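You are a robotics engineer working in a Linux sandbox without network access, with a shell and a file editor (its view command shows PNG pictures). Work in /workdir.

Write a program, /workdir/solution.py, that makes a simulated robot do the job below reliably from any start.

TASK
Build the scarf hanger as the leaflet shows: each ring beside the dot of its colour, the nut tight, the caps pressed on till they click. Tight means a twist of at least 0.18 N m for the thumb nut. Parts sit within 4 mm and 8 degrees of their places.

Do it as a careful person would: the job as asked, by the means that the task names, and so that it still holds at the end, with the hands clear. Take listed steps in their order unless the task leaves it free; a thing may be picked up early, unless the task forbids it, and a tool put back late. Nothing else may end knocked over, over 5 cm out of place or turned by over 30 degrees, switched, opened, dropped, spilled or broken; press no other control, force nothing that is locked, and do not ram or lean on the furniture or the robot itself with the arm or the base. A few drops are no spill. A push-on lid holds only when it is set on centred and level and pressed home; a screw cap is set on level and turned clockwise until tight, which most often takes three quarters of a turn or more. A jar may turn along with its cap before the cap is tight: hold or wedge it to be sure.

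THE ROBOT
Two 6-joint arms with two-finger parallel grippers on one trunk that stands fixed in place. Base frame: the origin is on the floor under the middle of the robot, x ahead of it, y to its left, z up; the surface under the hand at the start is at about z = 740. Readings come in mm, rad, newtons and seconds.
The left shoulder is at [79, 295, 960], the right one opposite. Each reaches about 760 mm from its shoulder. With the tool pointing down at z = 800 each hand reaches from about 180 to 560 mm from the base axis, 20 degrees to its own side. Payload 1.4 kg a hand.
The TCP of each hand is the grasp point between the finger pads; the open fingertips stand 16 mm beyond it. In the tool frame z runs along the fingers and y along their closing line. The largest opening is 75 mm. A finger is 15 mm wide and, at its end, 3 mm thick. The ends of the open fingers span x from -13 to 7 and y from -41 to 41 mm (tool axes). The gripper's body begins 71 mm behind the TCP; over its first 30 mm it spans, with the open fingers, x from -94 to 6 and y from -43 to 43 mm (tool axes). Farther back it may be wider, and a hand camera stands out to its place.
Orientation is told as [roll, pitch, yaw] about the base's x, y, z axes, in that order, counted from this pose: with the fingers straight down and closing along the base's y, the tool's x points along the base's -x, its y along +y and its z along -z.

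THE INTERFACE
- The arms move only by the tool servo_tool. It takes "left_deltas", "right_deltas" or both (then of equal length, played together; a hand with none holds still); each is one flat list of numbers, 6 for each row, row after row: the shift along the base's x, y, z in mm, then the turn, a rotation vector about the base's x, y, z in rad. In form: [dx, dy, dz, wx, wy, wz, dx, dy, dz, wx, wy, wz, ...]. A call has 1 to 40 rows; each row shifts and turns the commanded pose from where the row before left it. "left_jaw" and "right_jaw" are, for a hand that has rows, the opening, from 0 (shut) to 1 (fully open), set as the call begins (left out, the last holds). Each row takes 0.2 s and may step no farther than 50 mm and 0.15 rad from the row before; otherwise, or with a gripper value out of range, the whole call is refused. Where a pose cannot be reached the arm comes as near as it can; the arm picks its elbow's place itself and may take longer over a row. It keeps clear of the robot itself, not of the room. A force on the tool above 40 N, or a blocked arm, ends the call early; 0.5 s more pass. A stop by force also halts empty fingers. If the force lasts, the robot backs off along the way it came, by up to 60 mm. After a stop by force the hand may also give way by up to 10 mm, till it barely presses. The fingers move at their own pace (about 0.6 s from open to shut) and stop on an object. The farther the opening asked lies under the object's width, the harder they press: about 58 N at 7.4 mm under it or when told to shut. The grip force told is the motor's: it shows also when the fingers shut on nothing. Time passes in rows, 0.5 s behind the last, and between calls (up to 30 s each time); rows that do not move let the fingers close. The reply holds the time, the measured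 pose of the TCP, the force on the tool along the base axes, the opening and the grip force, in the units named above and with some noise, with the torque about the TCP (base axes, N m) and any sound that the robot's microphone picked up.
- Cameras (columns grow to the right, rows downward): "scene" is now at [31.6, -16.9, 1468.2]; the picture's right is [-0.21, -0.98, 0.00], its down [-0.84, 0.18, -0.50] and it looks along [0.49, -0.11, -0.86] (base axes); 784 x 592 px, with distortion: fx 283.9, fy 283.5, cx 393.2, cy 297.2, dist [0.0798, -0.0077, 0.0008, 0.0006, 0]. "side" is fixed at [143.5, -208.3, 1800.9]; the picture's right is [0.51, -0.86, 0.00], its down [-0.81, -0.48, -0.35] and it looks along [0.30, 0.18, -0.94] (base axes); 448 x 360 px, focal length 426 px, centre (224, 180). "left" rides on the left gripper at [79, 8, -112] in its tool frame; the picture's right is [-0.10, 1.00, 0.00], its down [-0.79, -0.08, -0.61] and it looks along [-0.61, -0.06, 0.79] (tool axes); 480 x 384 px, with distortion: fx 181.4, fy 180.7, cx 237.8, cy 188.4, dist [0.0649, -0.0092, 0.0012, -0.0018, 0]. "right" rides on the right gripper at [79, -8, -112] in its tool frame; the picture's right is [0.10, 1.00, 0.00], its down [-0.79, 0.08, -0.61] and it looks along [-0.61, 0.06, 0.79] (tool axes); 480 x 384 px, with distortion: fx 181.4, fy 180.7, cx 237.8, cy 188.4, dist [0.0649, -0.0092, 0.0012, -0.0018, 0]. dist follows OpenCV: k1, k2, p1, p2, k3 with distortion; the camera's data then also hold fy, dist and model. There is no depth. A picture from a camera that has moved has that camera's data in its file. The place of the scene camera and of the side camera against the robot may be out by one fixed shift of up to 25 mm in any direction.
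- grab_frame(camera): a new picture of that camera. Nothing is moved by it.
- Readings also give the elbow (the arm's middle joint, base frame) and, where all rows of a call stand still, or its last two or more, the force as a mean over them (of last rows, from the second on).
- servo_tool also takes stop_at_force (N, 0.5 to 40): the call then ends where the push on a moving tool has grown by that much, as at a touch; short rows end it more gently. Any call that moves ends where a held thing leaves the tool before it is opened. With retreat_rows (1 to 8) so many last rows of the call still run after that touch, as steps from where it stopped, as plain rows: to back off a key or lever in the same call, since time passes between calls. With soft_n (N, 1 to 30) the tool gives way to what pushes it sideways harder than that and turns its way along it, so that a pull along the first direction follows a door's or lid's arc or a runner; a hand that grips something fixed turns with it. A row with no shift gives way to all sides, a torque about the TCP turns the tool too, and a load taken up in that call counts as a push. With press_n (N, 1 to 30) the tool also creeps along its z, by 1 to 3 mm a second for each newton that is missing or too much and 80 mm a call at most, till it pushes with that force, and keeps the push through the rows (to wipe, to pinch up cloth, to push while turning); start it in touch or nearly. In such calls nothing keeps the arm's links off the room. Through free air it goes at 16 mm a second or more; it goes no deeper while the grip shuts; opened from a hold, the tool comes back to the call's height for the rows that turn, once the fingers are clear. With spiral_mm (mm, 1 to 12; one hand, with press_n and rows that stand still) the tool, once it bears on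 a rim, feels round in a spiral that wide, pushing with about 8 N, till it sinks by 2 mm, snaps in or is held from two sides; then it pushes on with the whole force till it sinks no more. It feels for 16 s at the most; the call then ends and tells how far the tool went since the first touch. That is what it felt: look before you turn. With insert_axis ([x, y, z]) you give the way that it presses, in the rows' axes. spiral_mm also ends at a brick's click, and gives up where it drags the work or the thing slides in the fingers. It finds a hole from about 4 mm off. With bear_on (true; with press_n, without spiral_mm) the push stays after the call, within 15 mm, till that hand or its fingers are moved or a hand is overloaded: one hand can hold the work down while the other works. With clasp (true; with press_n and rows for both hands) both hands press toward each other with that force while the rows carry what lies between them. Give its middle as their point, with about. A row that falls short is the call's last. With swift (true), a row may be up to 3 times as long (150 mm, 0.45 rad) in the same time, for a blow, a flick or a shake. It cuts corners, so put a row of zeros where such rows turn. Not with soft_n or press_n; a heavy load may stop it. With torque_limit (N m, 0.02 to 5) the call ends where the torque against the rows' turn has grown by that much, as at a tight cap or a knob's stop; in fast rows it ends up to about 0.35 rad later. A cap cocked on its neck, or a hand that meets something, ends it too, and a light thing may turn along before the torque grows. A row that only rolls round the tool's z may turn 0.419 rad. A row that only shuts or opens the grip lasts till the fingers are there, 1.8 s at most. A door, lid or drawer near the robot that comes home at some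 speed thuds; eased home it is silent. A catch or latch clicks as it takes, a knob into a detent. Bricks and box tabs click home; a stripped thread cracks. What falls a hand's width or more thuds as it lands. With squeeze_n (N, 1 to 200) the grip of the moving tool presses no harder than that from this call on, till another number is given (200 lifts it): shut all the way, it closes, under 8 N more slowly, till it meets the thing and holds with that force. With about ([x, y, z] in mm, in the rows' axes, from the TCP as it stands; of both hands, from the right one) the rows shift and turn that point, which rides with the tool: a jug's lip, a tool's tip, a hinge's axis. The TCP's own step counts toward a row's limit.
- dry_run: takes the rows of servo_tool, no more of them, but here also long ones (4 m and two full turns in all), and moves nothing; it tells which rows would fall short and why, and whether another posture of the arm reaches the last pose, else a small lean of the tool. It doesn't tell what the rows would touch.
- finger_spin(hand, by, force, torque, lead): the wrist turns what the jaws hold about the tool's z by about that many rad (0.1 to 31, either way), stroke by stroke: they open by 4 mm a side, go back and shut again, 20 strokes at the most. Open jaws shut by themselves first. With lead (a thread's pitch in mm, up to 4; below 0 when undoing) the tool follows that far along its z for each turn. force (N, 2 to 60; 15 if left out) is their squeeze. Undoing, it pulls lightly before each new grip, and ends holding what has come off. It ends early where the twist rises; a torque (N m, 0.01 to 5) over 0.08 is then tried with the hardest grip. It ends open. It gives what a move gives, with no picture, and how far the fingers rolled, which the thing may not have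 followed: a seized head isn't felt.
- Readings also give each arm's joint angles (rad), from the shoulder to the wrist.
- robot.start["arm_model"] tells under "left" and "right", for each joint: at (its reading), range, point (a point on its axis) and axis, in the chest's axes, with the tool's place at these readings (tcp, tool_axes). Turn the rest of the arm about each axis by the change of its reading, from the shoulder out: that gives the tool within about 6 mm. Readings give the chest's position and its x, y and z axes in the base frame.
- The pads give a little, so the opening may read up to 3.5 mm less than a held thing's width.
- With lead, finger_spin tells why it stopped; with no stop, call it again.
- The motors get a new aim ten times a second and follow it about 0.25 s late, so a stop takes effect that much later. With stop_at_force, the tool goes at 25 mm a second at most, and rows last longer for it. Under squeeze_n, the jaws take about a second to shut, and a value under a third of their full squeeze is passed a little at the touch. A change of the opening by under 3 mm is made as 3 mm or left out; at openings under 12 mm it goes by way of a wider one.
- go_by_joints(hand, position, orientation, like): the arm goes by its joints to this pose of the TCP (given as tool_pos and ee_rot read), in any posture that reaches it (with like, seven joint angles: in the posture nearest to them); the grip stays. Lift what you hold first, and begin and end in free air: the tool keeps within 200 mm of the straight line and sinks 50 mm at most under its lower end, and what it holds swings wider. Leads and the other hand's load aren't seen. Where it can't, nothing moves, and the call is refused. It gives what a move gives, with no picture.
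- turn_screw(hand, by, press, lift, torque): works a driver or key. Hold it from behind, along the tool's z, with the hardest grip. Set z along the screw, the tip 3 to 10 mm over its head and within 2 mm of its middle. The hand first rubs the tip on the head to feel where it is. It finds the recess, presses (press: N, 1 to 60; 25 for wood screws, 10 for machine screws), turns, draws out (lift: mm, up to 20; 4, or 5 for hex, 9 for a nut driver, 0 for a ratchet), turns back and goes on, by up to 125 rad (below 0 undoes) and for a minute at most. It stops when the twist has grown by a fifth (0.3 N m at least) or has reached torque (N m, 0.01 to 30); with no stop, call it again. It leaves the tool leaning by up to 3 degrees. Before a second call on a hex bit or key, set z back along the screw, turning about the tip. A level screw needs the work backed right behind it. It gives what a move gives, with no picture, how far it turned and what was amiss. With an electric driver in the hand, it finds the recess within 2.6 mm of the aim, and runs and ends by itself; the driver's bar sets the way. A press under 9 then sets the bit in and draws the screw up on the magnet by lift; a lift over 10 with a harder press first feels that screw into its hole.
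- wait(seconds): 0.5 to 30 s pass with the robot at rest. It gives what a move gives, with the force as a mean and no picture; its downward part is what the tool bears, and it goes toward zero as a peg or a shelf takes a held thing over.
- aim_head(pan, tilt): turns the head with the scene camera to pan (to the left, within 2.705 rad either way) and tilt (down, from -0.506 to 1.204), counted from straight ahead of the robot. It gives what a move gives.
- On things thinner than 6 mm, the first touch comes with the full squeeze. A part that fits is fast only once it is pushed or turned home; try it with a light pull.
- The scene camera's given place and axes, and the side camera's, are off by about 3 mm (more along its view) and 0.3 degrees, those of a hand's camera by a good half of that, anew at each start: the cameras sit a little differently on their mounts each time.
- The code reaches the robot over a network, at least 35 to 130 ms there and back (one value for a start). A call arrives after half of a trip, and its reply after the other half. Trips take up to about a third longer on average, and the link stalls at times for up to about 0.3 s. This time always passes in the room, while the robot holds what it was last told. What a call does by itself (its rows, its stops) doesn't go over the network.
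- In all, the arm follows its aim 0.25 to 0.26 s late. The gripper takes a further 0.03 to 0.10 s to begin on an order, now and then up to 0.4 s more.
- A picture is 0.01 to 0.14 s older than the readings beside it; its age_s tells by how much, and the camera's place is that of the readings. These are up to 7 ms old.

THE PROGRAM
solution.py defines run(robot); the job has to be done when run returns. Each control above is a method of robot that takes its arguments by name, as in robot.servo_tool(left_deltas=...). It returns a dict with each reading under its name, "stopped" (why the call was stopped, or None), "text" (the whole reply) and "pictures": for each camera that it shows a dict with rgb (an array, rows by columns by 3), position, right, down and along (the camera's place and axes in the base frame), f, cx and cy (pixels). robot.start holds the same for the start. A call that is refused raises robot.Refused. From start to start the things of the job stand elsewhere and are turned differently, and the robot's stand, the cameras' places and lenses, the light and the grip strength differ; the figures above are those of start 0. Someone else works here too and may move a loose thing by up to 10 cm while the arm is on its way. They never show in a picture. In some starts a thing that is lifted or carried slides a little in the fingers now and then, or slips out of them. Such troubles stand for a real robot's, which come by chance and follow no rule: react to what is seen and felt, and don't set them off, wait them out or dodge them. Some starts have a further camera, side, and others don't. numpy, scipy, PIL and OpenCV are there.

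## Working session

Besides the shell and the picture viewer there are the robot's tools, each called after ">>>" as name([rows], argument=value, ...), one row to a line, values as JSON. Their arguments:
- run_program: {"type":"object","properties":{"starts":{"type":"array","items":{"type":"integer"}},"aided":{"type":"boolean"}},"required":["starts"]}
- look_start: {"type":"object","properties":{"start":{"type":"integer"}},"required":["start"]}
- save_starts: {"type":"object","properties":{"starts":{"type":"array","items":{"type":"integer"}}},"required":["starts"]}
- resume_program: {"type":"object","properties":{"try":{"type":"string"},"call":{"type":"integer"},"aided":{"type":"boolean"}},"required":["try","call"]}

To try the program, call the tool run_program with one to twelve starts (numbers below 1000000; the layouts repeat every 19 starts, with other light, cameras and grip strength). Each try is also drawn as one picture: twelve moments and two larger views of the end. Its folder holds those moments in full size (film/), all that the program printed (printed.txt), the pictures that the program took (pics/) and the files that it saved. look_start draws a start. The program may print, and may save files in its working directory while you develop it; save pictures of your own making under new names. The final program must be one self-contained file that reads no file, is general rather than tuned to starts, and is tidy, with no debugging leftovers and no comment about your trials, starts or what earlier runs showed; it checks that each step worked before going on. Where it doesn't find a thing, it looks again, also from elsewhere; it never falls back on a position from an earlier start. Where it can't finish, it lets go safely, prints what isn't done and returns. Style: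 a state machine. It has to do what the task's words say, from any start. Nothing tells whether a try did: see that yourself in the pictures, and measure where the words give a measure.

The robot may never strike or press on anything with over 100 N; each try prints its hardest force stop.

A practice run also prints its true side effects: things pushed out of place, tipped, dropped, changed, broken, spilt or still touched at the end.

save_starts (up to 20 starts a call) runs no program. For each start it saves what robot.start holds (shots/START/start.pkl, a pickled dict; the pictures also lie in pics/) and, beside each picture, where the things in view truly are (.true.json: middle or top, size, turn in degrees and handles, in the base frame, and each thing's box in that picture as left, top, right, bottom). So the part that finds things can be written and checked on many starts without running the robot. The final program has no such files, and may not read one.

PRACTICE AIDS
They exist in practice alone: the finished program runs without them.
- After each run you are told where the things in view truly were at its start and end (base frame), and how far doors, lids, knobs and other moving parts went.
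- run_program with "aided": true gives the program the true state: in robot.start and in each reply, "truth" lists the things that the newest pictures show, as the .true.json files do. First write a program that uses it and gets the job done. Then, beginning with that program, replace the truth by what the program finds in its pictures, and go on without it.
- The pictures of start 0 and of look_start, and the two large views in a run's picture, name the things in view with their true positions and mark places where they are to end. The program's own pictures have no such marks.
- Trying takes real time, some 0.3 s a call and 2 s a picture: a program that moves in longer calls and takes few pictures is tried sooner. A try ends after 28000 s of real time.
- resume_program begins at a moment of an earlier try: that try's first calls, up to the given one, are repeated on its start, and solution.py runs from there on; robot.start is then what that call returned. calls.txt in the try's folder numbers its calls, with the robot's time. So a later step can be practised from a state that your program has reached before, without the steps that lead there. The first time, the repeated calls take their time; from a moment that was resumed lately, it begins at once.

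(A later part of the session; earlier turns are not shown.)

View /workdir/tmp/a.png

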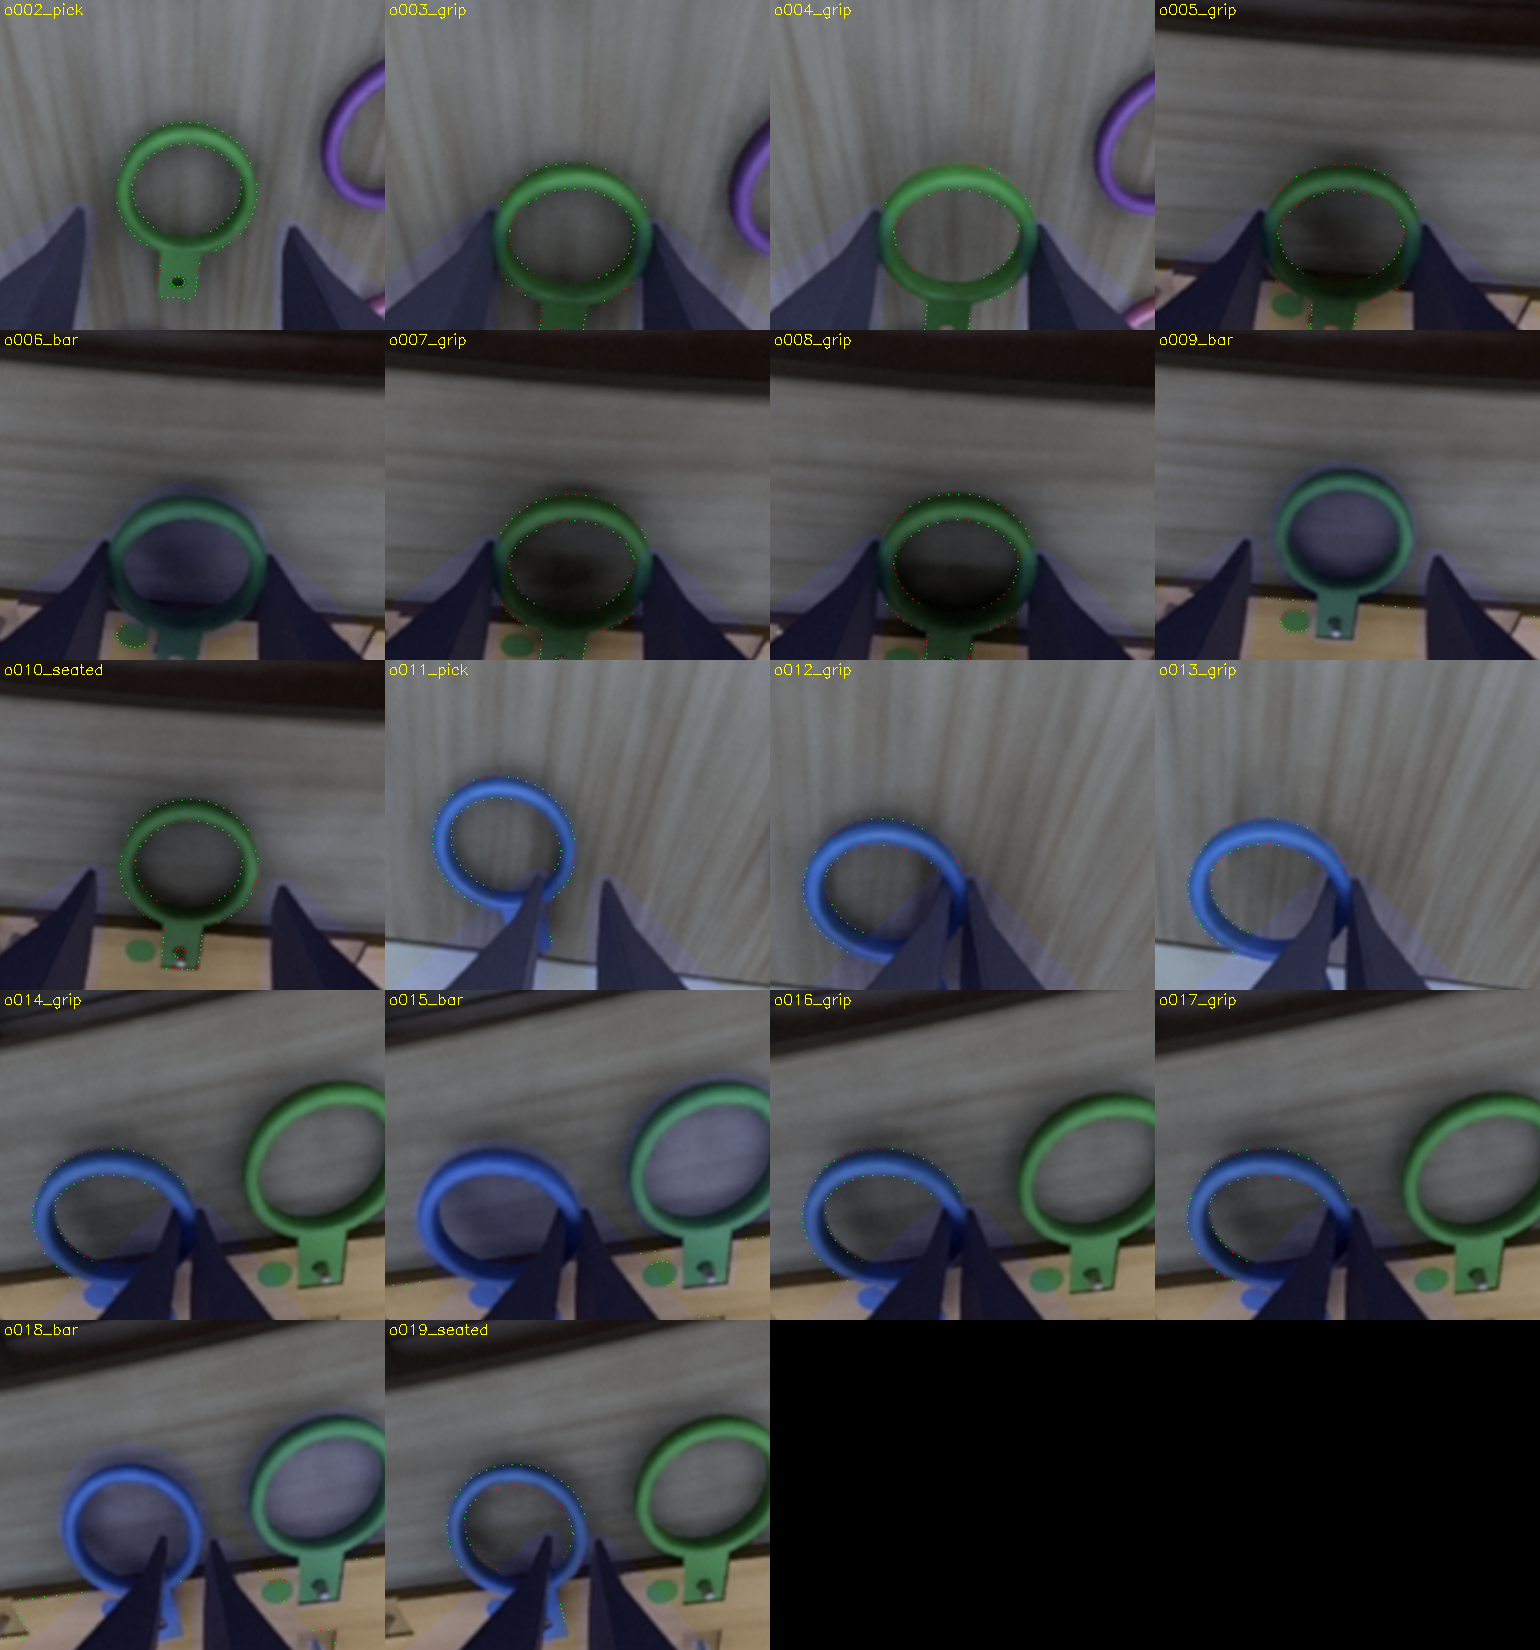

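```bash
cd /workdir; ls; wc -l src/*.py; cat src/a_geom.py src/b_view.py
```

```text
build.py
col2.py
colours.py
dev.py
devtail.py
exp1.py
exp_base.py
exp_cal.py
fing.py
fit2.py
fit3.py
fit4.py
fitbar.py
kin.py
mont.py
montage.py
pics
rp.py
runs
shots
shp0.py
shp1.py
shp2.py
solution.py
src
start0
t_back.py
t_back2.py
t_cal.py
t_cal2.py
t_layouts.py
t_search.py
t_survey.py
tmp
x1.py
x2.py
x3.py
  165 src/a_geom.py
  144 src/b_view.py
  242 src/c_things.py
  153 src/d_arm.py
  127 src/e_bench.py
   55 src/f_survey.py
  124 src/g_plan.py
  141 src/h_job.py
 1151 total
"""Builds the five-ring scarf hanger. Lengths are in mm, angles in rad, poses are 4 x 4 matrices."""
import cv2
import numpy as np
from scipy.ndimage import map_coordinates
from scipy.optimize import least_squares, linear_sum_assignment
from scipy.spatial.transform import Rotation

TABLE = 740.0
HANDS = ("left", "right")
UP = np.array([0.0, 0.0, 1.0])
TOOL_DOWN = np.diag([-1.0, 1.0, -1.0])


class Trouble(Exception):
    """A step went wrong in a way that another attempt may mend."""


# ---------------------------------------------------------------- geometry

def turn(axis, angle):
    """Rotation matrices about axis 0, 1 or 2."""
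    angle = np.asarray(angle, float)
    i, j = (axis + 1) % 3, (axis + 2) % 3
    R = np.zeros(angle.shape + (3, 3))
    R[..., axis, axis] = 1
    R[..., i, i] = R[..., j, j] = np.cos(angle)
    R[..., j, i] = np.sin(angle)
    R[..., i, j] = -np.sin(angle)
    return R


def pose(R, p):
    p = np.asarray(p, float)
    T = np.zeros(np.broadcast_shapes(R.shape[:-2], p.shape[:-1]) + (4, 4))
    T[..., :3, :3], T[..., :3, 3], T[..., 3, 3] = R, p, 1
    return T


def flat(x, y, yaw=0.0, z=TABLE):
    """The pose of a thing that lies level."""
    return pose(turn(2, yaw), np.stack(np.broadcast_arrays(x, y, z), -1))


def yaw_of(T):
    return np.arctan2(T[..., 1, 0], T[..., 0, 0])


def levelled(T, z=TABLE):
    return flat(T[0, 3], T[1, 3], yaw_of(T), z)


def raised(T, height):
    T = T.copy()
    T[..., 2, 3] += height
    return T


def carry(T, points):
    """Points of T's frame in the outer frame."""
    return np.asarray(points, float) @ np.swapaxes(T[..., :3, :3], -1, -2) + T[..., None, :3, 3]


def nudged(T, step):
    """T shifted by step[:3] and turned about its own origin by step[3:], in the outer frame's axes."""
    step = np.asarray(step, float)
    return pose(Rotation.from_rotvec(step[..., 3:6]).as_matrix() @ T[..., :3, :3], T[..., :3, 3] + step[..., :3])


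def gap(A, B):
    """The step that nudges B onto A."""
    spin = Rotation.from_matrix(A[..., :3, :3] @ np.swapaxes(B[..., :3, :3], -1, -2)).as_rotvec()
    return np.concatenate([A[..., :3, 3] - B[..., :3, 3], spin], -1)


def wrapped(angle):
    return (angle + np.pi) % (2 * np.pi) - np.pi


inv = np.linalg.inv
norm = np.linalg.norm


# ---------------------------------------------------------------- kinematics

ARM_BASE = {"left": np.array([60.0, 300.0, 960.0]), "right": np.array([60.0, -300.0, 960.0])}
LINKS = np.array([[20, 0, 0], [0, 0, 264], [245, 0, 60], [0, 0, -74], [0, 0, 0], [-44, 0, -166.3]])
JOINT_AXES = (2, 1, 1, 1, 0, 2)
JOINT_LOW = np.array([-2.0, -1.0, -1.15, -3.0, -1.4, -1.95])
JOINT_HIGH = np.array([2.0, 1.9, 1.38, -0.12, 1.4, 1.95])


def forward(hand, joints):
    """The tool's pose and the ends of the links, for any array of joint angles."""
    R, p, ends = np.eye(3), ARM_BASE[hand], []
    for i, axis in enumerate(JOINT_AXES):
        R = R @ turn(axis, joints[..., i])
        p = p + R @ LINKS[i]
        ends.append(p)
    return pose(R @ TOOL_DOWN, p), np.stack(ends, -2)


def inverse(hand, T):
    """Joint angles for any array of tool poses; beyond its reach the elbow comes out straight."""
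    wrist = T[..., :3, 3] + T[..., :3, :3] @ LINKS[5] - ARM_BASE[hand]
    swing = np.arctan2(wrist[..., 1], wrist[..., 0])
    M = turn(2, -swing) @ T[..., :3, :3] @ TOOL_DOWN
    pitch = np.arctan2(M[..., 0, 2], M[..., 2, 2])
    out = np.hypot(wrist[..., 0], wrist[..., 1]) - LINKS[0, 0] - LINKS[3, 2] * np.sin(pitch)
    up = wrist[..., 2] - LINKS[3, 2] * np.cos(pitch)
    upper, fore, span = norm(LINKS[1]), norm(LINKS[2]), np.hypot(out, up)
    shoulder = np.arctan2(out, up) - np.arccos(np.clip((upper**2 + span**2 - fore**2) / (2 * upper * span), -1, 1))
    elbow = np.arccos(np.clip((span**2 - upper**2 - fore**2) / (2 * upper * fore), -1, 1))
    elbow = elbow - np.arctan2(LINKS[2, 0], LINKS[2, 2])
    return np.stack([swing, shoulder, elbow, pitch - shoulder - elbow,
                     np.arcsin(np.clip(-M[..., 1, 2], -1, 1)), np.arctan2(M[..., 1, 0], M[..., 1, 1])], -1)


def joint_room(joints):
    """How far the joints are from their nearest limit."""
    return np.minimum(joints - JOINT_LOW, JOINT_HIGH - joints).min(-1)


# A stance is (x, y, height, yaw, pitch): where the fingertips are, how high above the table they end,
# and how the hand is turned about the vertical and leans about its closing line, which stays level.
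TIP = np.array([0.5, 0.0, 13.0])


def tool_at(stance):
    x, y, height, yaw, pitch = np.moveaxis(np.asarray(stance, float), -1, 0)
    R = turn(2, yaw) @ turn(1, -pitch) @ TOOL_DOWN
    z = TABLE + height + 3.0 * np.cos(pitch) + 4.5 * np.abs(np.sin(pitch))
    return pose(R, np.stack([x, y, z], -1) - R @ TIP)


def stance_of(tool):
    yaw = np.arctan2(-tool[0, 1], tool[1, 1])
    lean = turn(2, -yaw) @ tool[:3, 2]
    stance = np.r_[carry(tool, [TIP])[0, :2], 0, yaw, np.arctan2(lean[0], -lean[2])]
    stance[2] = tool[2, 3] - tool_at(stance)[2, 3]
    return stance


def at_height(stance, height):
    stance = np.array(stance, float)
    stance[..., 2] = height
    return stance


# The hand's shape in the tool's frame; a finger's y counts from its pad.
FINGER = np.array([[-3, 0, 15.5], [4, 0, 15.5], [-3, 3, 15.5], [4, 3, 15.5], [-10, 0, 7], [6, 0, 7], [-10, 4.5, 7],
                   [6, 4.5, 7], [-24, 7, -9], [6, 7, -9], [-42, 18, -30], [8, 18, -30], [-60, 0, -50],
                   [-10, 47, -55], [-50, 47, -58]])
PALM = np.array([(x, y, z) for x in (-96, -62, -28, 8) for y in (-48, 0, 48) for z in (-70, -110, -160)]
                + [(x, y, z) for x, z in ((60, -110), (97, -97), (112, -117), (80, -145)) for y in (-30, 0, 30)])
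FINGER_EDGE = np.array([[-25.6, 37.72, -8.92], [-19.6, 37.41, -1.92], [-13.6, 37.3, 5.08], [-8.6, 37.37, 11.08],
                        [-3.6, 37.81, 17.08], [4.46, 38.8, 18.12], [5.4, 40.91, 14.26], [5.4, 41.97, 8.07],
                        [5.4, 43.07, 1.89], [5.4, 44.15, -4.3]])
FINGER_EDGE_NORMALS = np.array([[0, -1, 0]] * 5 + [[0.8, 0, 0.6]] + [[0, 0.9, 0.4]] * 4)
MIRROR = np.array([1, -1, 1])
WIDE_OPEN = 75.0


def fingers(width):
    finger = FINGER + (0, width / 2, 0)
    return np.array([finger, finger * MIRROR])


# ---------------------------------------------------------------- pictures

class View:
    """A picture with its lens and the best known pose of its camera."""

    def __init__(self, picture):
        self.rgb = np.asarray(picture["rgb"], np.float32)
        u, _, v = np.linalg.svd(np.array([picture["right"], picture["down"], picture["along"]], float).T)
        self.pose = pose(u @ v, picture["position"])
        self.focal = np.array([picture["f"], picture.get("fy", picture["f"])])
        self.centre = np.array([picture["cx"], picture["cy"]])
        self.dist = np.array(picture.get("dist", np.zeros(5)), float)
        self.hidden = np.zeros(self.rgb.shape[:2], np.uint8)

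    def project(self, points):
        c = (np.asarray(points, float) - self.pose[:3, 3]) @ self.pose[:3, :3]
        depth = np.maximum(c[..., 2], np.maximum(0.45 * np.hypot(c[..., 0], c[..., 1]), 1e-6))
        x, y = c[..., 0] / depth, c[..., 1] / depth
        k1, k2, p1, p2 = self.dist[:4]
        r = x * x + y * y
        g = 1 + k1 * r + k2 * r * r
        bent = [x * g + 2 * p1 * x * y + p2 * (r + 2 * x * x), y * g + p1 * (r + 2 * y * y) + 2 * p2 * x * y]
        return np.stack(bent, -1) * self.focal + self.centre

    def shows(self, pixels, border=3):
        """Which pixels lie in the picture and are not hidden."""
        rows, cols = self.hidden.shape
        u, v = np.round(pixels[..., 0]).astype(int), np.round(pixels[..., 1]).astype(int)
        inside = (u >= border) & (u < cols - border) & (v >= border) & (v < rows - border)
        return inside & (self.hidden[v.clip(0, rows - 1), u.clip(0, cols - 1)] == 0)

    def hide(self, points, margin=2):
        """Marks what lies behind the convex hull of these points."""
        sight = points - self.pose[:3, 3]
        points = points[sight @ self.pose[:3, 2] > 0.2 * norm(sight, axis=1)]
        if len(points):
            hull = cv2.convexHull(np.round(self.project(points)).astype(np.int32))
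            cv2.fillConvexPoly(self.hidden, hull, 1)
            cv2.polylines(self.hidden, [hull], True, 1, 2 * margin + 1)

    def balance(self, table_points):
        """Scales the colours so that the bare table at these points comes out as (1, 1, 1)."""
        pixels = self.project(table_points)
        pixels = pixels[self.shows(pixels)]
        colours = 1 + (self.colours(pixels) if len(pixels) > 30 else self.rgb[self.hidden == 0][::17])
        usual = np.median(colours, 0)
        for _ in range(3):
            apart = np.abs(np.log(colours / usual)).max(1)
            usual = np.median(colours[apart <= max(0.25, np.quantile(apart, 0.2))], 0)
        self.rgb = self.rgb / usual.astype(np.float32)

    def colours(self, pixels):
        at = [pixels[..., 1], pixels[..., 0]]
        return np.stack([map_coordinates(self.rgb[..., k], at, order=1, mode="nearest") for k in range(3)], -1)


# An outline has one row for each sample of an edge: its place (x, y), its outward normal (2), the
# wall that stands on it (foot z, top z, rounding at the foot, rounding at the top) and the tint (3)
# that grows from the outside to the inside.

def line(a, b, count, wall, tint):
    """Samples along a straight edge that has the thing on its left."""
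    a, b = np.array(a, float), np.array(b, float)
    along = (b - a) / norm(b - a)
    places = a + (b - a) * ((np.arange(count) + 0.5) / count)[:, None]
    return np.c_[places, np.tile(np.r_[along[1], -along[0], wall, tint], (count, 1))]


def arc(centre, radius, count, wall, tint, span=(0, 360), hollow=False):
    """Samples along a round edge; a hollow one has the thing on its outside."""
    angles = np.radians(span[0] + (span[1] - span[0]) * (np.arange(count) + 0.5) / count)
    out = np.c_[np.cos(angles), np.sin(angles)]
    return np.c_[centre + radius * out, -out if hollow else out, np.tile(np.r_[wall, tint], (count, 1))]


def mark(z):
    """The wall of a flat mark or of a sharp rim."""
    return z, z, 0, 0


def silhouette(outline, T, eye):
    """The points of an outline that bound the thing as seen from eye, and their outward normals."""
    local_eye = carry(inv(T), [eye])[0]
    out = np.c_[outline[:, 2:4], np.zeros(len(outline))]
    foot, top, foot_round, top_round = outline[:, 4:8].T
    points = np.c_[outline[:, :2], top]
    normals = np.cross(np.cross(UP, out), local_eye - points)
    normals /= norm(normals, axis=1, keepdims=True)
    far = normals[:, 2] > 0
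    points[:, 2] = np.where(far, top - top_round, foot + foot_round)
    points += np.where(far, top_round, foot_round)[:, None] * (normals - out)
    return carry(T, points), normals @ T[:3, :3].T


def find_edges(view, points, normals, tints, reach):
    """Seeks each edge within reach pixels across its expected place. Gives which were in view, how far
    off each was found, how strong it was, and the pixels that it shifts for each mm of the point."""
    pixels = view.project(points)
    slopes = np.stack([view.project(points + 0.1 * axis) - pixels for axis in np.eye(3)], -1) / 0.1
    along = np.einsum("nij,nj->ni", slopes, np.cross(normals, points - view.pose[:3, 3]))
    along /= norm(along, axis=1, keepdims=True) + 1e-9
    across = along[:, ::-1] * [1, -1]
    across *= np.sign(np.einsum("ni,nij,nj->n", across, slopes, normals))[:, None]
    half = 2 if reach < 4 else 4
    steps = 0.5 * np.arange(-int(2 * reach) - half - 1, int(2 * reach) + half + 2)
    grid = pixels[:, None, None] + across[:, None, None] * steps[:, None, None]
    grid = grid + along[:, None, None] * np.array([[-0.9], [0], [0.9]])
    profile = np.einsum("nsak,nk->ns", view.colours(grid), tints) / 3
    profile = cv2.GaussianBlur(profile, (5, 1), 1.0, borderType=cv2.BORDER_REPLICATE)
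    drop, steps = profile[:, :-2 * half] - profile[:, 2 * half:], steps[half:-half]
    best = np.argmax(drop[:, 1:-1] * np.exp(-0.5 * (steps[1:-1] / reach) ** 2), 1) + 1
    before, peak, after = (drop[np.arange(len(best)), best + k] for k in (-1, 0, 1))
    offsets = steps[best] + 0.25 * np.clip((before - after) / np.minimum(before - 2 * peak + after, -1e-9), -2, 2)
    strength = np.where((peak >= before) & (peak >= after), peak, 0)
    return view.shows(pixels), offsets, strength, np.einsum("ni,nij->nj", across, slopes)


class Fit:
    """An outline fitted to the edges in a picture, from an expected pose with the given spread.

    The seventh unknown is the swelling of the outline by blur, in pixels."""
    EDGE_NOISE, SWELL, FAINT = 0.35, 0.25, 0.03

    def __init__(self, view, outline, expected, spread, reaches=(6, 4, 2.5, 1.5, 1.5), begin=None):
        self.pose, self.swell = expected if begin is None else begin, 0.0
        prior = np.diag(np.r_[spread, self.SWELL] ** -2.0)
        for reach in reaches:
            points, normals = silhouette(outline, self.pose, view.pose[:3, 3])
            self.seen, offsets, strength, slopes = find_edges(view, points, normals, outline[:, 8:], reach)
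            found = self.seen & (strength > self.FAINT)
            J = np.c_[slopes, np.cross(points - self.pose[:3, 3], slopes), np.ones(len(points))]
            pull = prior @ np.r_[gap(expected, self.pose), 0]
            noise, step = max(self.EDGE_NOISE, reach / 5), np.r_[np.zeros(6), self.swell]
            for scale in (3, 1.5, 1, 1, 1):
                weights = found / ((scale * noise) ** 2 + (offsets - J @ step) ** 2)
                self.information = (J.T * weights) @ J
                step = np.linalg.solve(self.information + prior, J.T @ (weights * offsets) + pull)
            self.pose, self.swell = nudged(self.pose, step), step[6]
        self.misses = offsets - J @ step
        self.agree = found & (np.abs(self.misses) < 0.8)
        self.count = int(self.agree.sum())
        self.share = self.count / max(self.seen.sum(), 1)
```

```bash
cd /workdir; cat src/c_things.py
```

```text
# ---------------------------------------------------------------- the things

# The bar's frame: x along it, y toward the hook. A part's frame stands under its hole.
BAR_TOP, TAB_FOOT, PEG_TOP, STUD_TOP = 11.0, 7.4, 19.1, 30.6
PEG_XS, PEG_Y, STUD_Y = (-156.0, -78.0, 0.0, 78.0, 156.0), -25.3, 18.25
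DOT_SHIFT, DOT_Y, DOT_RADIUS = 19.5, -24.35, 7.3
RING_MIDDLE, RING_OUT, RING_IN = np.array([0.0, -43.4]), 28.8, 23.0
BOW_MIDDLE, BOW_OUT, BOW_IN = np.array([0.0, 68.0]), 28.6, 20.8
DISC_TOP = 9.0
LEAFLET_WIDTH, LEAFLET_HEIGHT, LEAFLET_DEPTH, LEAFLET_LEAN = 420.0, 305.0, 115.0, 0.227
TABLE_DEPTH = 395.0

DARKER, LIGHTER = -np.ones(3) / 3, np.ones(3) / 3
# A hue is log(red / green) and log(blue / green), against the table.
COLOURS = {"pink": (0.36, 0.21), "orange": (0.43, -0.51), "green": (-0.42, -0.35), "blue": (-0.33, 0.47),
           "purple": (0.25, 0.58)}
WOOD, BROWN, BRASS = (0.12, -0.21), (0.35, -0.24), (0.19, -0.87)


def tint_of(hue, ground=(0, 0)):
    """The weights that are blind to a hue in light and shade alike, and fall with the ground's colour."""
    tint = np.linalg.pinv(np.exp([[hue[0], 0, hue[1]], [ground[0], 0, ground[1]]])) @ [0, -1]
    return tint / norm(tint)


def disc_points(centre, radius, count=16):
    return arc(centre, radius, count, mark(0), LIGHTER)[:, :2]


def box_points(x0, x1, y0, y1):
    return np.array([[x0, y0], [x1, y0], [x1, y1], [x0, y1]], float)


class Kind:
    """What is known of a kind of thing: its rim, the marks on it, the convex pieces that it covers,
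    and its colour as (hue, how much lighter than its surroundings)."""

    def __init__(self, name, height, rim, marks, pieces, hue=None, light=0.0, is_round=False):
        self.name, self.height, self.rim, self.pieces = name, height, np.vstack(rim), pieces
        self.outline = np.vstack([self.rim] + marks)
        self.hue, self.light, self.is_round = hue, light, is_round
        self.middle = np.r_[(self.rim[:, :2].min(0) + self.rim[:, :2].max(0)) / 2, 0]


def hole(radius, z, tint):
    return arc((0, 0), radius, 24, mark(z), tint, hollow=True)


def make_ring(colour):
    hue, tint = COLOURS[colour], tint_of(COLOURS[colour])
    wall, tab = (0, 11, 3.8, 1.1), (TAB_FOOT, 11, 0, 0)
    rim = [arc(RING_MIDDLE, RING_OUT, 44, wall, tint, (120, 420)),
           arc(RING_MIDDLE, RING_IN, 36, wall, tint, (120, 420), hollow=True),
           line((9, -13), (9, 9), 8, tab, tint), line((8, 10), (-8, 10), 6, tab, tint),
           line((-9, 9), (-9, -13), 8, tab, tint)]
    pieces = [disc_points(RING_MIDDLE, RING_OUT), box_points(-9, 9, -16, 10)]
    return Kind(colour + " ring", 11.0, rim, [hole(3.17, 11, -tint_of((0, 0), hue))], pieces, hue)


def make_hook():
    wall, tab = (0, 11, 2.8, 1.5), (TAB_FOOT, 11, 0, 0)
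    rim = [arc(BOW_MIDDLE, BOW_OUT, 44, wall, DARKER, (-25, 185)),
           arc(BOW_MIDDLE, BOW_IN, 32, wall, DARKER, (-25, 185), hollow=True),
           line((8.9, 38.1), (19.9, 48.1), 6, wall, DARKER), line((14.7, 53.9), (3.7, 43.9), 6, wall, DARKER),
           line((9, -9), (9, 27), 12, tab, DARKER), line((-8, -10.2), (8, -10.2), 6, tab, DARKER),
           line((-9, 27), (-9, -9), 12, tab, DARKER)]
    pieces = [disc_points(BOW_MIDDLE, BOW_OUT), box_points(-9, 9, -10, 44)]
    return Kind("hook", 11.0, rim, [hole(3.17, 11, 2 * LIGHTER)], pieces, light=-0.7)


def make_bar():
    top, wood = mark(BAR_TOP), (0.5, 0.3, -0.1)
    stretches = ((-190, -168), (-144, -90), (-66, -12), (12, 66), (90, 144), (168, 190))
    rim = [line((a, -37.5), (b, -37.5), (b - a) // 6, top, wood) for a, b in stretches]
    rim += [line((200, -29), (200, -14), 5, top, wood), line((-200, -14), (-200, -29), 5, top, wood),
            line((188, -2.4), (37, 34.6), 24, top, wood), line((-37, 34.6), (-188, -2.4), 24, top, wood),
            line((21, 37.5), (12, 37.5), 2, top, wood), line((-12, 37.5), (-21, 37.5), 2, top, wood)]
    marks = []
    for x, mouth, end in [(x, -37.5, -13.75) for x in PEG_XS] + [(0, 37.5, 5.0)]:
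        s = np.sign(end - mouth)
        marks += [line((x - 9.7 * s, mouth + 2 * s), (x - 9.7 * s, end - 2 * s), 5, top, LIGHTER),
                  line((x - 7.7 * s, end), (x + 7.7 * s, end), 4, top, LIGHTER),
                  line((x + 9.7 * s, end - 2 * s), (x + 9.7 * s, mouth + 2 * s), 5, top, LIGHTER)]
    body = np.array([[-200, -37.5], [200, -37.5], [200, -5.4], [25, 37.5], [-25, 37.5], [-200, -5.4]])
    return Kind("bar", BAR_TOP, rim, marks, [body], WOOD)


def make_leaflet_face():
    w, h = LEAFLET_WIDTH / 2, LEAFLET_HEIGHT
    return np.vstack([line((-w, 0), (w, 0), 30, mark(0), LIGHTER), line((w, 0), (w, h), 16, mark(0), LIGHTER),
                      line((w, h), (-w, h), 16, mark(0), LIGHTER), line((-w, h), (-w, 0), 16, mark(0), LIGHTER)])


BAR, HOOK = make_bar(), make_hook()
RINGS = {colour: make_ring(colour) for colour in COLOURS}
DISC = Kind("clamp disc", DISC_TOP, [arc((0, 0), 18.0, 40, (0, DISC_TOP, 1.7, 3.0), tint_of(BROWN))],
            [hole(3.1, DISC_TOP, (0.7, 0, 0))], [disc_points((0, 0), 18)], BROWN, is_round=True)
NUT = Kind("thumb nut", 12.6, [arc((0, 0), 13.5, 40, (2.1, 12.6, 1.6, 0.1), tint_of(BRASS))],
           [hole(2.8, 12.6, (0.4, 0.3, 0))], [disc_points((0, 0), 14)], BRASS, is_round=True)
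CAP = Kind("cap", 13.5, [arc((0, 0), 8.6, 32, (10.0, 13.5, 0.4, 4.5), (-0.2, 0.0, 1.0))],
           [], [disc_points((0, 0), 8.6)], light=0.3, is_round=True)
LEAFLET_FACE = make_leaflet_face()
LEAFLET_UPRIGHT = pose(turn(0, np.pi / 2 - LEAFLET_LEAN), (0, 0, 0))


def dot_outline(peg, colour):
    return arc((PEG_XS[peg] + DOT_SHIFT, DOT_Y), DOT_RADIUS, 20, mark(BAR_TOP), tint_of(COLOURS[colour], WOOD))


# ---------------------------------------------------------------- finding things

def log_colours(rgb):
    """Hue as log(red / green) and log(blue / green), and log lightness."""
    r, g, b = np.moveaxis(np.log(np.maximum(rgb, 0) + 0.03), -1, 0)
    return np.stack([r - g, b - g], -1), np.log(np.maximum(rgb.mean(-1), 0) + 0.03)


def hue_likeness(hues, wanted):
    ratio = (hues[..., 0] + 1j * hues[..., 1]) / complex(*wanted)
    return np.clip(np.abs(ratio) / 0.7, 0, 1) * np.exp(-(np.angle(ratio) / 0.4) ** 2)


class TopView:
    """A part of the table, as a view shows it, redrawn from straight above."""
    STEP = 2.0

    def __init__(self, view, low, high, height=8.0):
        self.low = np.array(low, float)
        x, y = (np.arange(a, b, self.STEP) for a, b in zip(low, high))
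        self.places = np.stack(np.meshgrid(x, y, [TABLE + height], indexing="ij"), -1)[:, :, 0]
        pixels = view.project(self.places).astype(np.float32)
        self.valid = view.shows(pixels, border=1)
        smooth = cv2.GaussianBlur(view.rgb, (0, 0), 0.6)
        self.hues, self.light = log_colours(cv2.remap(smooth, pixels[..., 0], pixels[..., 1], cv2.INTER_LINEAR))
        levels = np.clip(np.where(self.valid, self.light, 0) * 60 + 128, 0, 255).astype(np.uint8)
        self.contrast = self.light - (cv2.medianBlur(levels, 25) - 128.0) / 60

    def shows(self, place, radius=14):
        cells = np.round((disc_points(place, radius) - self.low) / self.STEP).astype(int)
        return bool((cells >= 0).all() and (cells < self.valid.shape).all() and self.valid[tuple(cells.T)].all())

    def likeness(self, kind):
        if kind.hue is not None:
            return hue_likeness(self.hues, kind.hue)
        grey = np.exp(-(norm(self.hues - (-0.04, 0.06), axis=-1) / 0.2) ** 4)
        return np.clip(self.contrast / kind.light, 0, 1) * grey

    def matches(self, kind, count=1, yaws=None):
        """The level poses at which the kind's rim fits best, with their scores."""
        like = np.where(self.valid, self.likeness(kind), np.nan)
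        distance = cv2.distanceTransform((~(like > 0.3)).astype(np.uint8), cv2.DIST_L2, 3) * self.STEP
        seeds = distance < np.where(self.valid, 3, 8 if kind.is_round else 25)
        stride = 1 + int(np.sqrt(seeds.sum() / (6000 if kind.is_round else 1500)))
        seeds = np.argwhere(seeds[::stride, ::stride]) * stride
        if yaws is None:
            yaws = np.zeros(1) if kind.is_round else np.radians(np.arange(0, 360, 5))
        rim = kind.rim[::3]
        probes = np.array([rim[:, :2] - 2.8 * rim[:, 2:4], rim[:, :2] + 6.0 * rim[:, 2:4]])
        like = np.pad(like, 110, constant_values=np.nan)
        scores = np.zeros((len(seeds), len(yaws)))
        for k, yaw in enumerate(yaws):
            cells = seeds[:, None, None] + np.round(probes @ turn(2, yaw)[:2, :2].T / self.STEP).astype(int) + 110
            values = like[cells[..., 0], cells[..., 1]]
            shown = np.maximum(np.isfinite(values).sum(-1), [0.75 * len(rim), 1])
            scores[:, k] = (np.nansum(values, -1) / shown) @ [1, -1]
        found = []
        while len(found) < count and scores.size and scores.max() > 0:
            i, k = np.unravel_index(scores.argmax(), scores.shape)
            found.append((scores[i, k], flat(*(self.low + seeds[i] * self.STEP), yaws[k])))
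            scores[norm(seeds - seeds[i], axis=1) * self.STEP < 15] = 0
        return found


def seek_bar(view, outline, expected, spread):
    """Fits the bar where it may lie too far from the expected pose for its edges to lead there."""
    like = hue_likeness(log_colours(cv2.GaussianBlur(view.rgb, (0, 0), 1.0))[0], BAR.hue)
    dots = np.vstack([arc((x + DOT_SHIFT, DOT_Y), DOT_RADIUS, 4, mark(BAR_TOP), LIGHTER, hollow=True) for x in PEG_XS])
    rim, chance = np.vstack([BAR.rim[::2], dots]), np.random.default_rng(0)
    steps = chance.normal(size=(4000, 6))
    for width in (14, 11, 8, 6, 5, 4, 3):
        poses, sides = nudged(expected, steps * spread), []
        for side in (-width, np.where(np.arange(len(rim)) < len(rim) - len(dots), width, 4)[:, None]):
            pixels = view.project(carry(poses, np.c_[rim[:, :2] + side * rim[:, 2:4], rim[:, 5]]))
            shown = view.shows(pixels)
            u, v = np.moveaxis(np.round(pixels).astype(int) * shown[..., None], -1, 0)
            sides.append((like[v, u] * shown).sum(1) / (shown.sum(1) + 3))
        best = steps[np.argsort(sides[1] - sides[0] + 0.002 * (steps ** 2).sum(1))[:60]]
        steps = np.r_[best, chance.multivariate_normal(best.mean(0), 1.6 * np.cov(best.T), 1500)]
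    begin = nudged(expected, best[:10].mean(0) * spread)
    fits = [Fit(view, outline, expected, 2 * spread, (5, 4, 3, 2.5, 1.5, 1.5), begin @ flat(x, 0, 0, 0))
            for x in (0, -8, 8, -16, 16)]
    return max(fits, key=lambda fit: fit.count)


def lying_spread(kind, shift=10.0, height=1.0, tilt=0.005):
    return np.array([shift, shift, height, tilt, tilt, 1e-3 if kind.is_round else shift / 40])


def find_leaflet(view, low, high):
    """The pose of the middle of the leaflet's foot, with y pointing behind it."""
    light = log_colours(cv2.GaussianBlur(view.rgb, (0, 0), 1.0))[1]
    rim = LEAFLET_FACE[::2]
    probes = [carry(LEAFLET_UPRIGHT, np.c_[rim[:, :2] + k * rim[:, 2:4], np.zeros(len(rim))]) for k in (-6, 7)]
    x, y, yaw = np.meshgrid(np.arange(low[0], high[0], 8), np.arange(low[1], high[1], 8),
                            np.radians(np.arange(-116, -63, 2)))
    poses = flat(x.ravel(), y.ravel(), yaw.ravel())
    scores = []
    for some in np.array_split(poses, 20):
        inside, outside = (np.round(view.project(carry(some, p))).astype(int) for p in probes)
        inside, outside = (light[p[..., 1].clip(0, light.shape[0] - 1), p[..., 0].clip(0, light.shape[1] - 1)]
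                           for p in (inside, outside))
        scores.append((np.clip(inside - outside, -0.25, 0.25) + np.clip(inside, -0.5, 0.3)).mean(1))
    best = poses[np.concatenate(scores).argmax()]
    fit = Fit(view, LEAFLET_FACE, best @ LEAFLET_UPRIGHT, [20, 20, 2, 0.02, 0.02, 0.1])
    return levelled(fit.pose @ inv(LEAFLET_UPRIGHT)) if fit.share > 0.4 else None


def find_table(view, bar):
    """The corners of the table's top: it reaches from the bar as far as its colour does."""
    top = TopView(view, bar[:2, 3] - (350, 750), bar[:2, 3] + (150, 750), height=0)
    x, y = top.places[:, 0, 0], top.places[0, :, 1]
    lightness = np.median(top.light[:, np.abs(y - bar[1, 3]) < 280], 1)
    front = x[(lightness < -0.55) & (x < bar[0, 3])].max(initial=x[0]) + 1
    band = (x > front + 15) & (x < front + 200)
    hues, light = np.median(top.hues[band], 0), np.median(top.light[band], 0)
    other = (norm(hues, axis=1) > 0.1) | (np.abs(light - np.roll(light, 4)) > 0.2) | (np.abs(light) > 0.6)
    right = y[other & (y < bar[1, 3] - 150)].max(initial=y[0])
    left = y[other & (y > bar[1, 3] + 150)].min(initial=y[-1])
    return np.array([front, right]), np.array([front + TABLE_DEPTH, left])


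def read_dots(view, bar):
    """The colour of the dot beside each peg."""
    hues = []
    for x in PEG_XS:
        patch = np.c_[disc_points((x + DOT_SHIFT, DOT_Y), 2.5), np.full(16, BAR_TOP)]
        hues.append(np.median(log_colours(view.colours(view.project(carry(bar, patch))))[0], 0))
    likeness = np.array([hue_likeness(np.array(hues), hue) for hue in COLOURS.values()]).T
    pegs, colours = linear_sum_assignment(likeness, maximize=True)
    return [list(COLOURS)[k] for k in colours] if likeness[pegs, colours].min() > 0.15 else None
```

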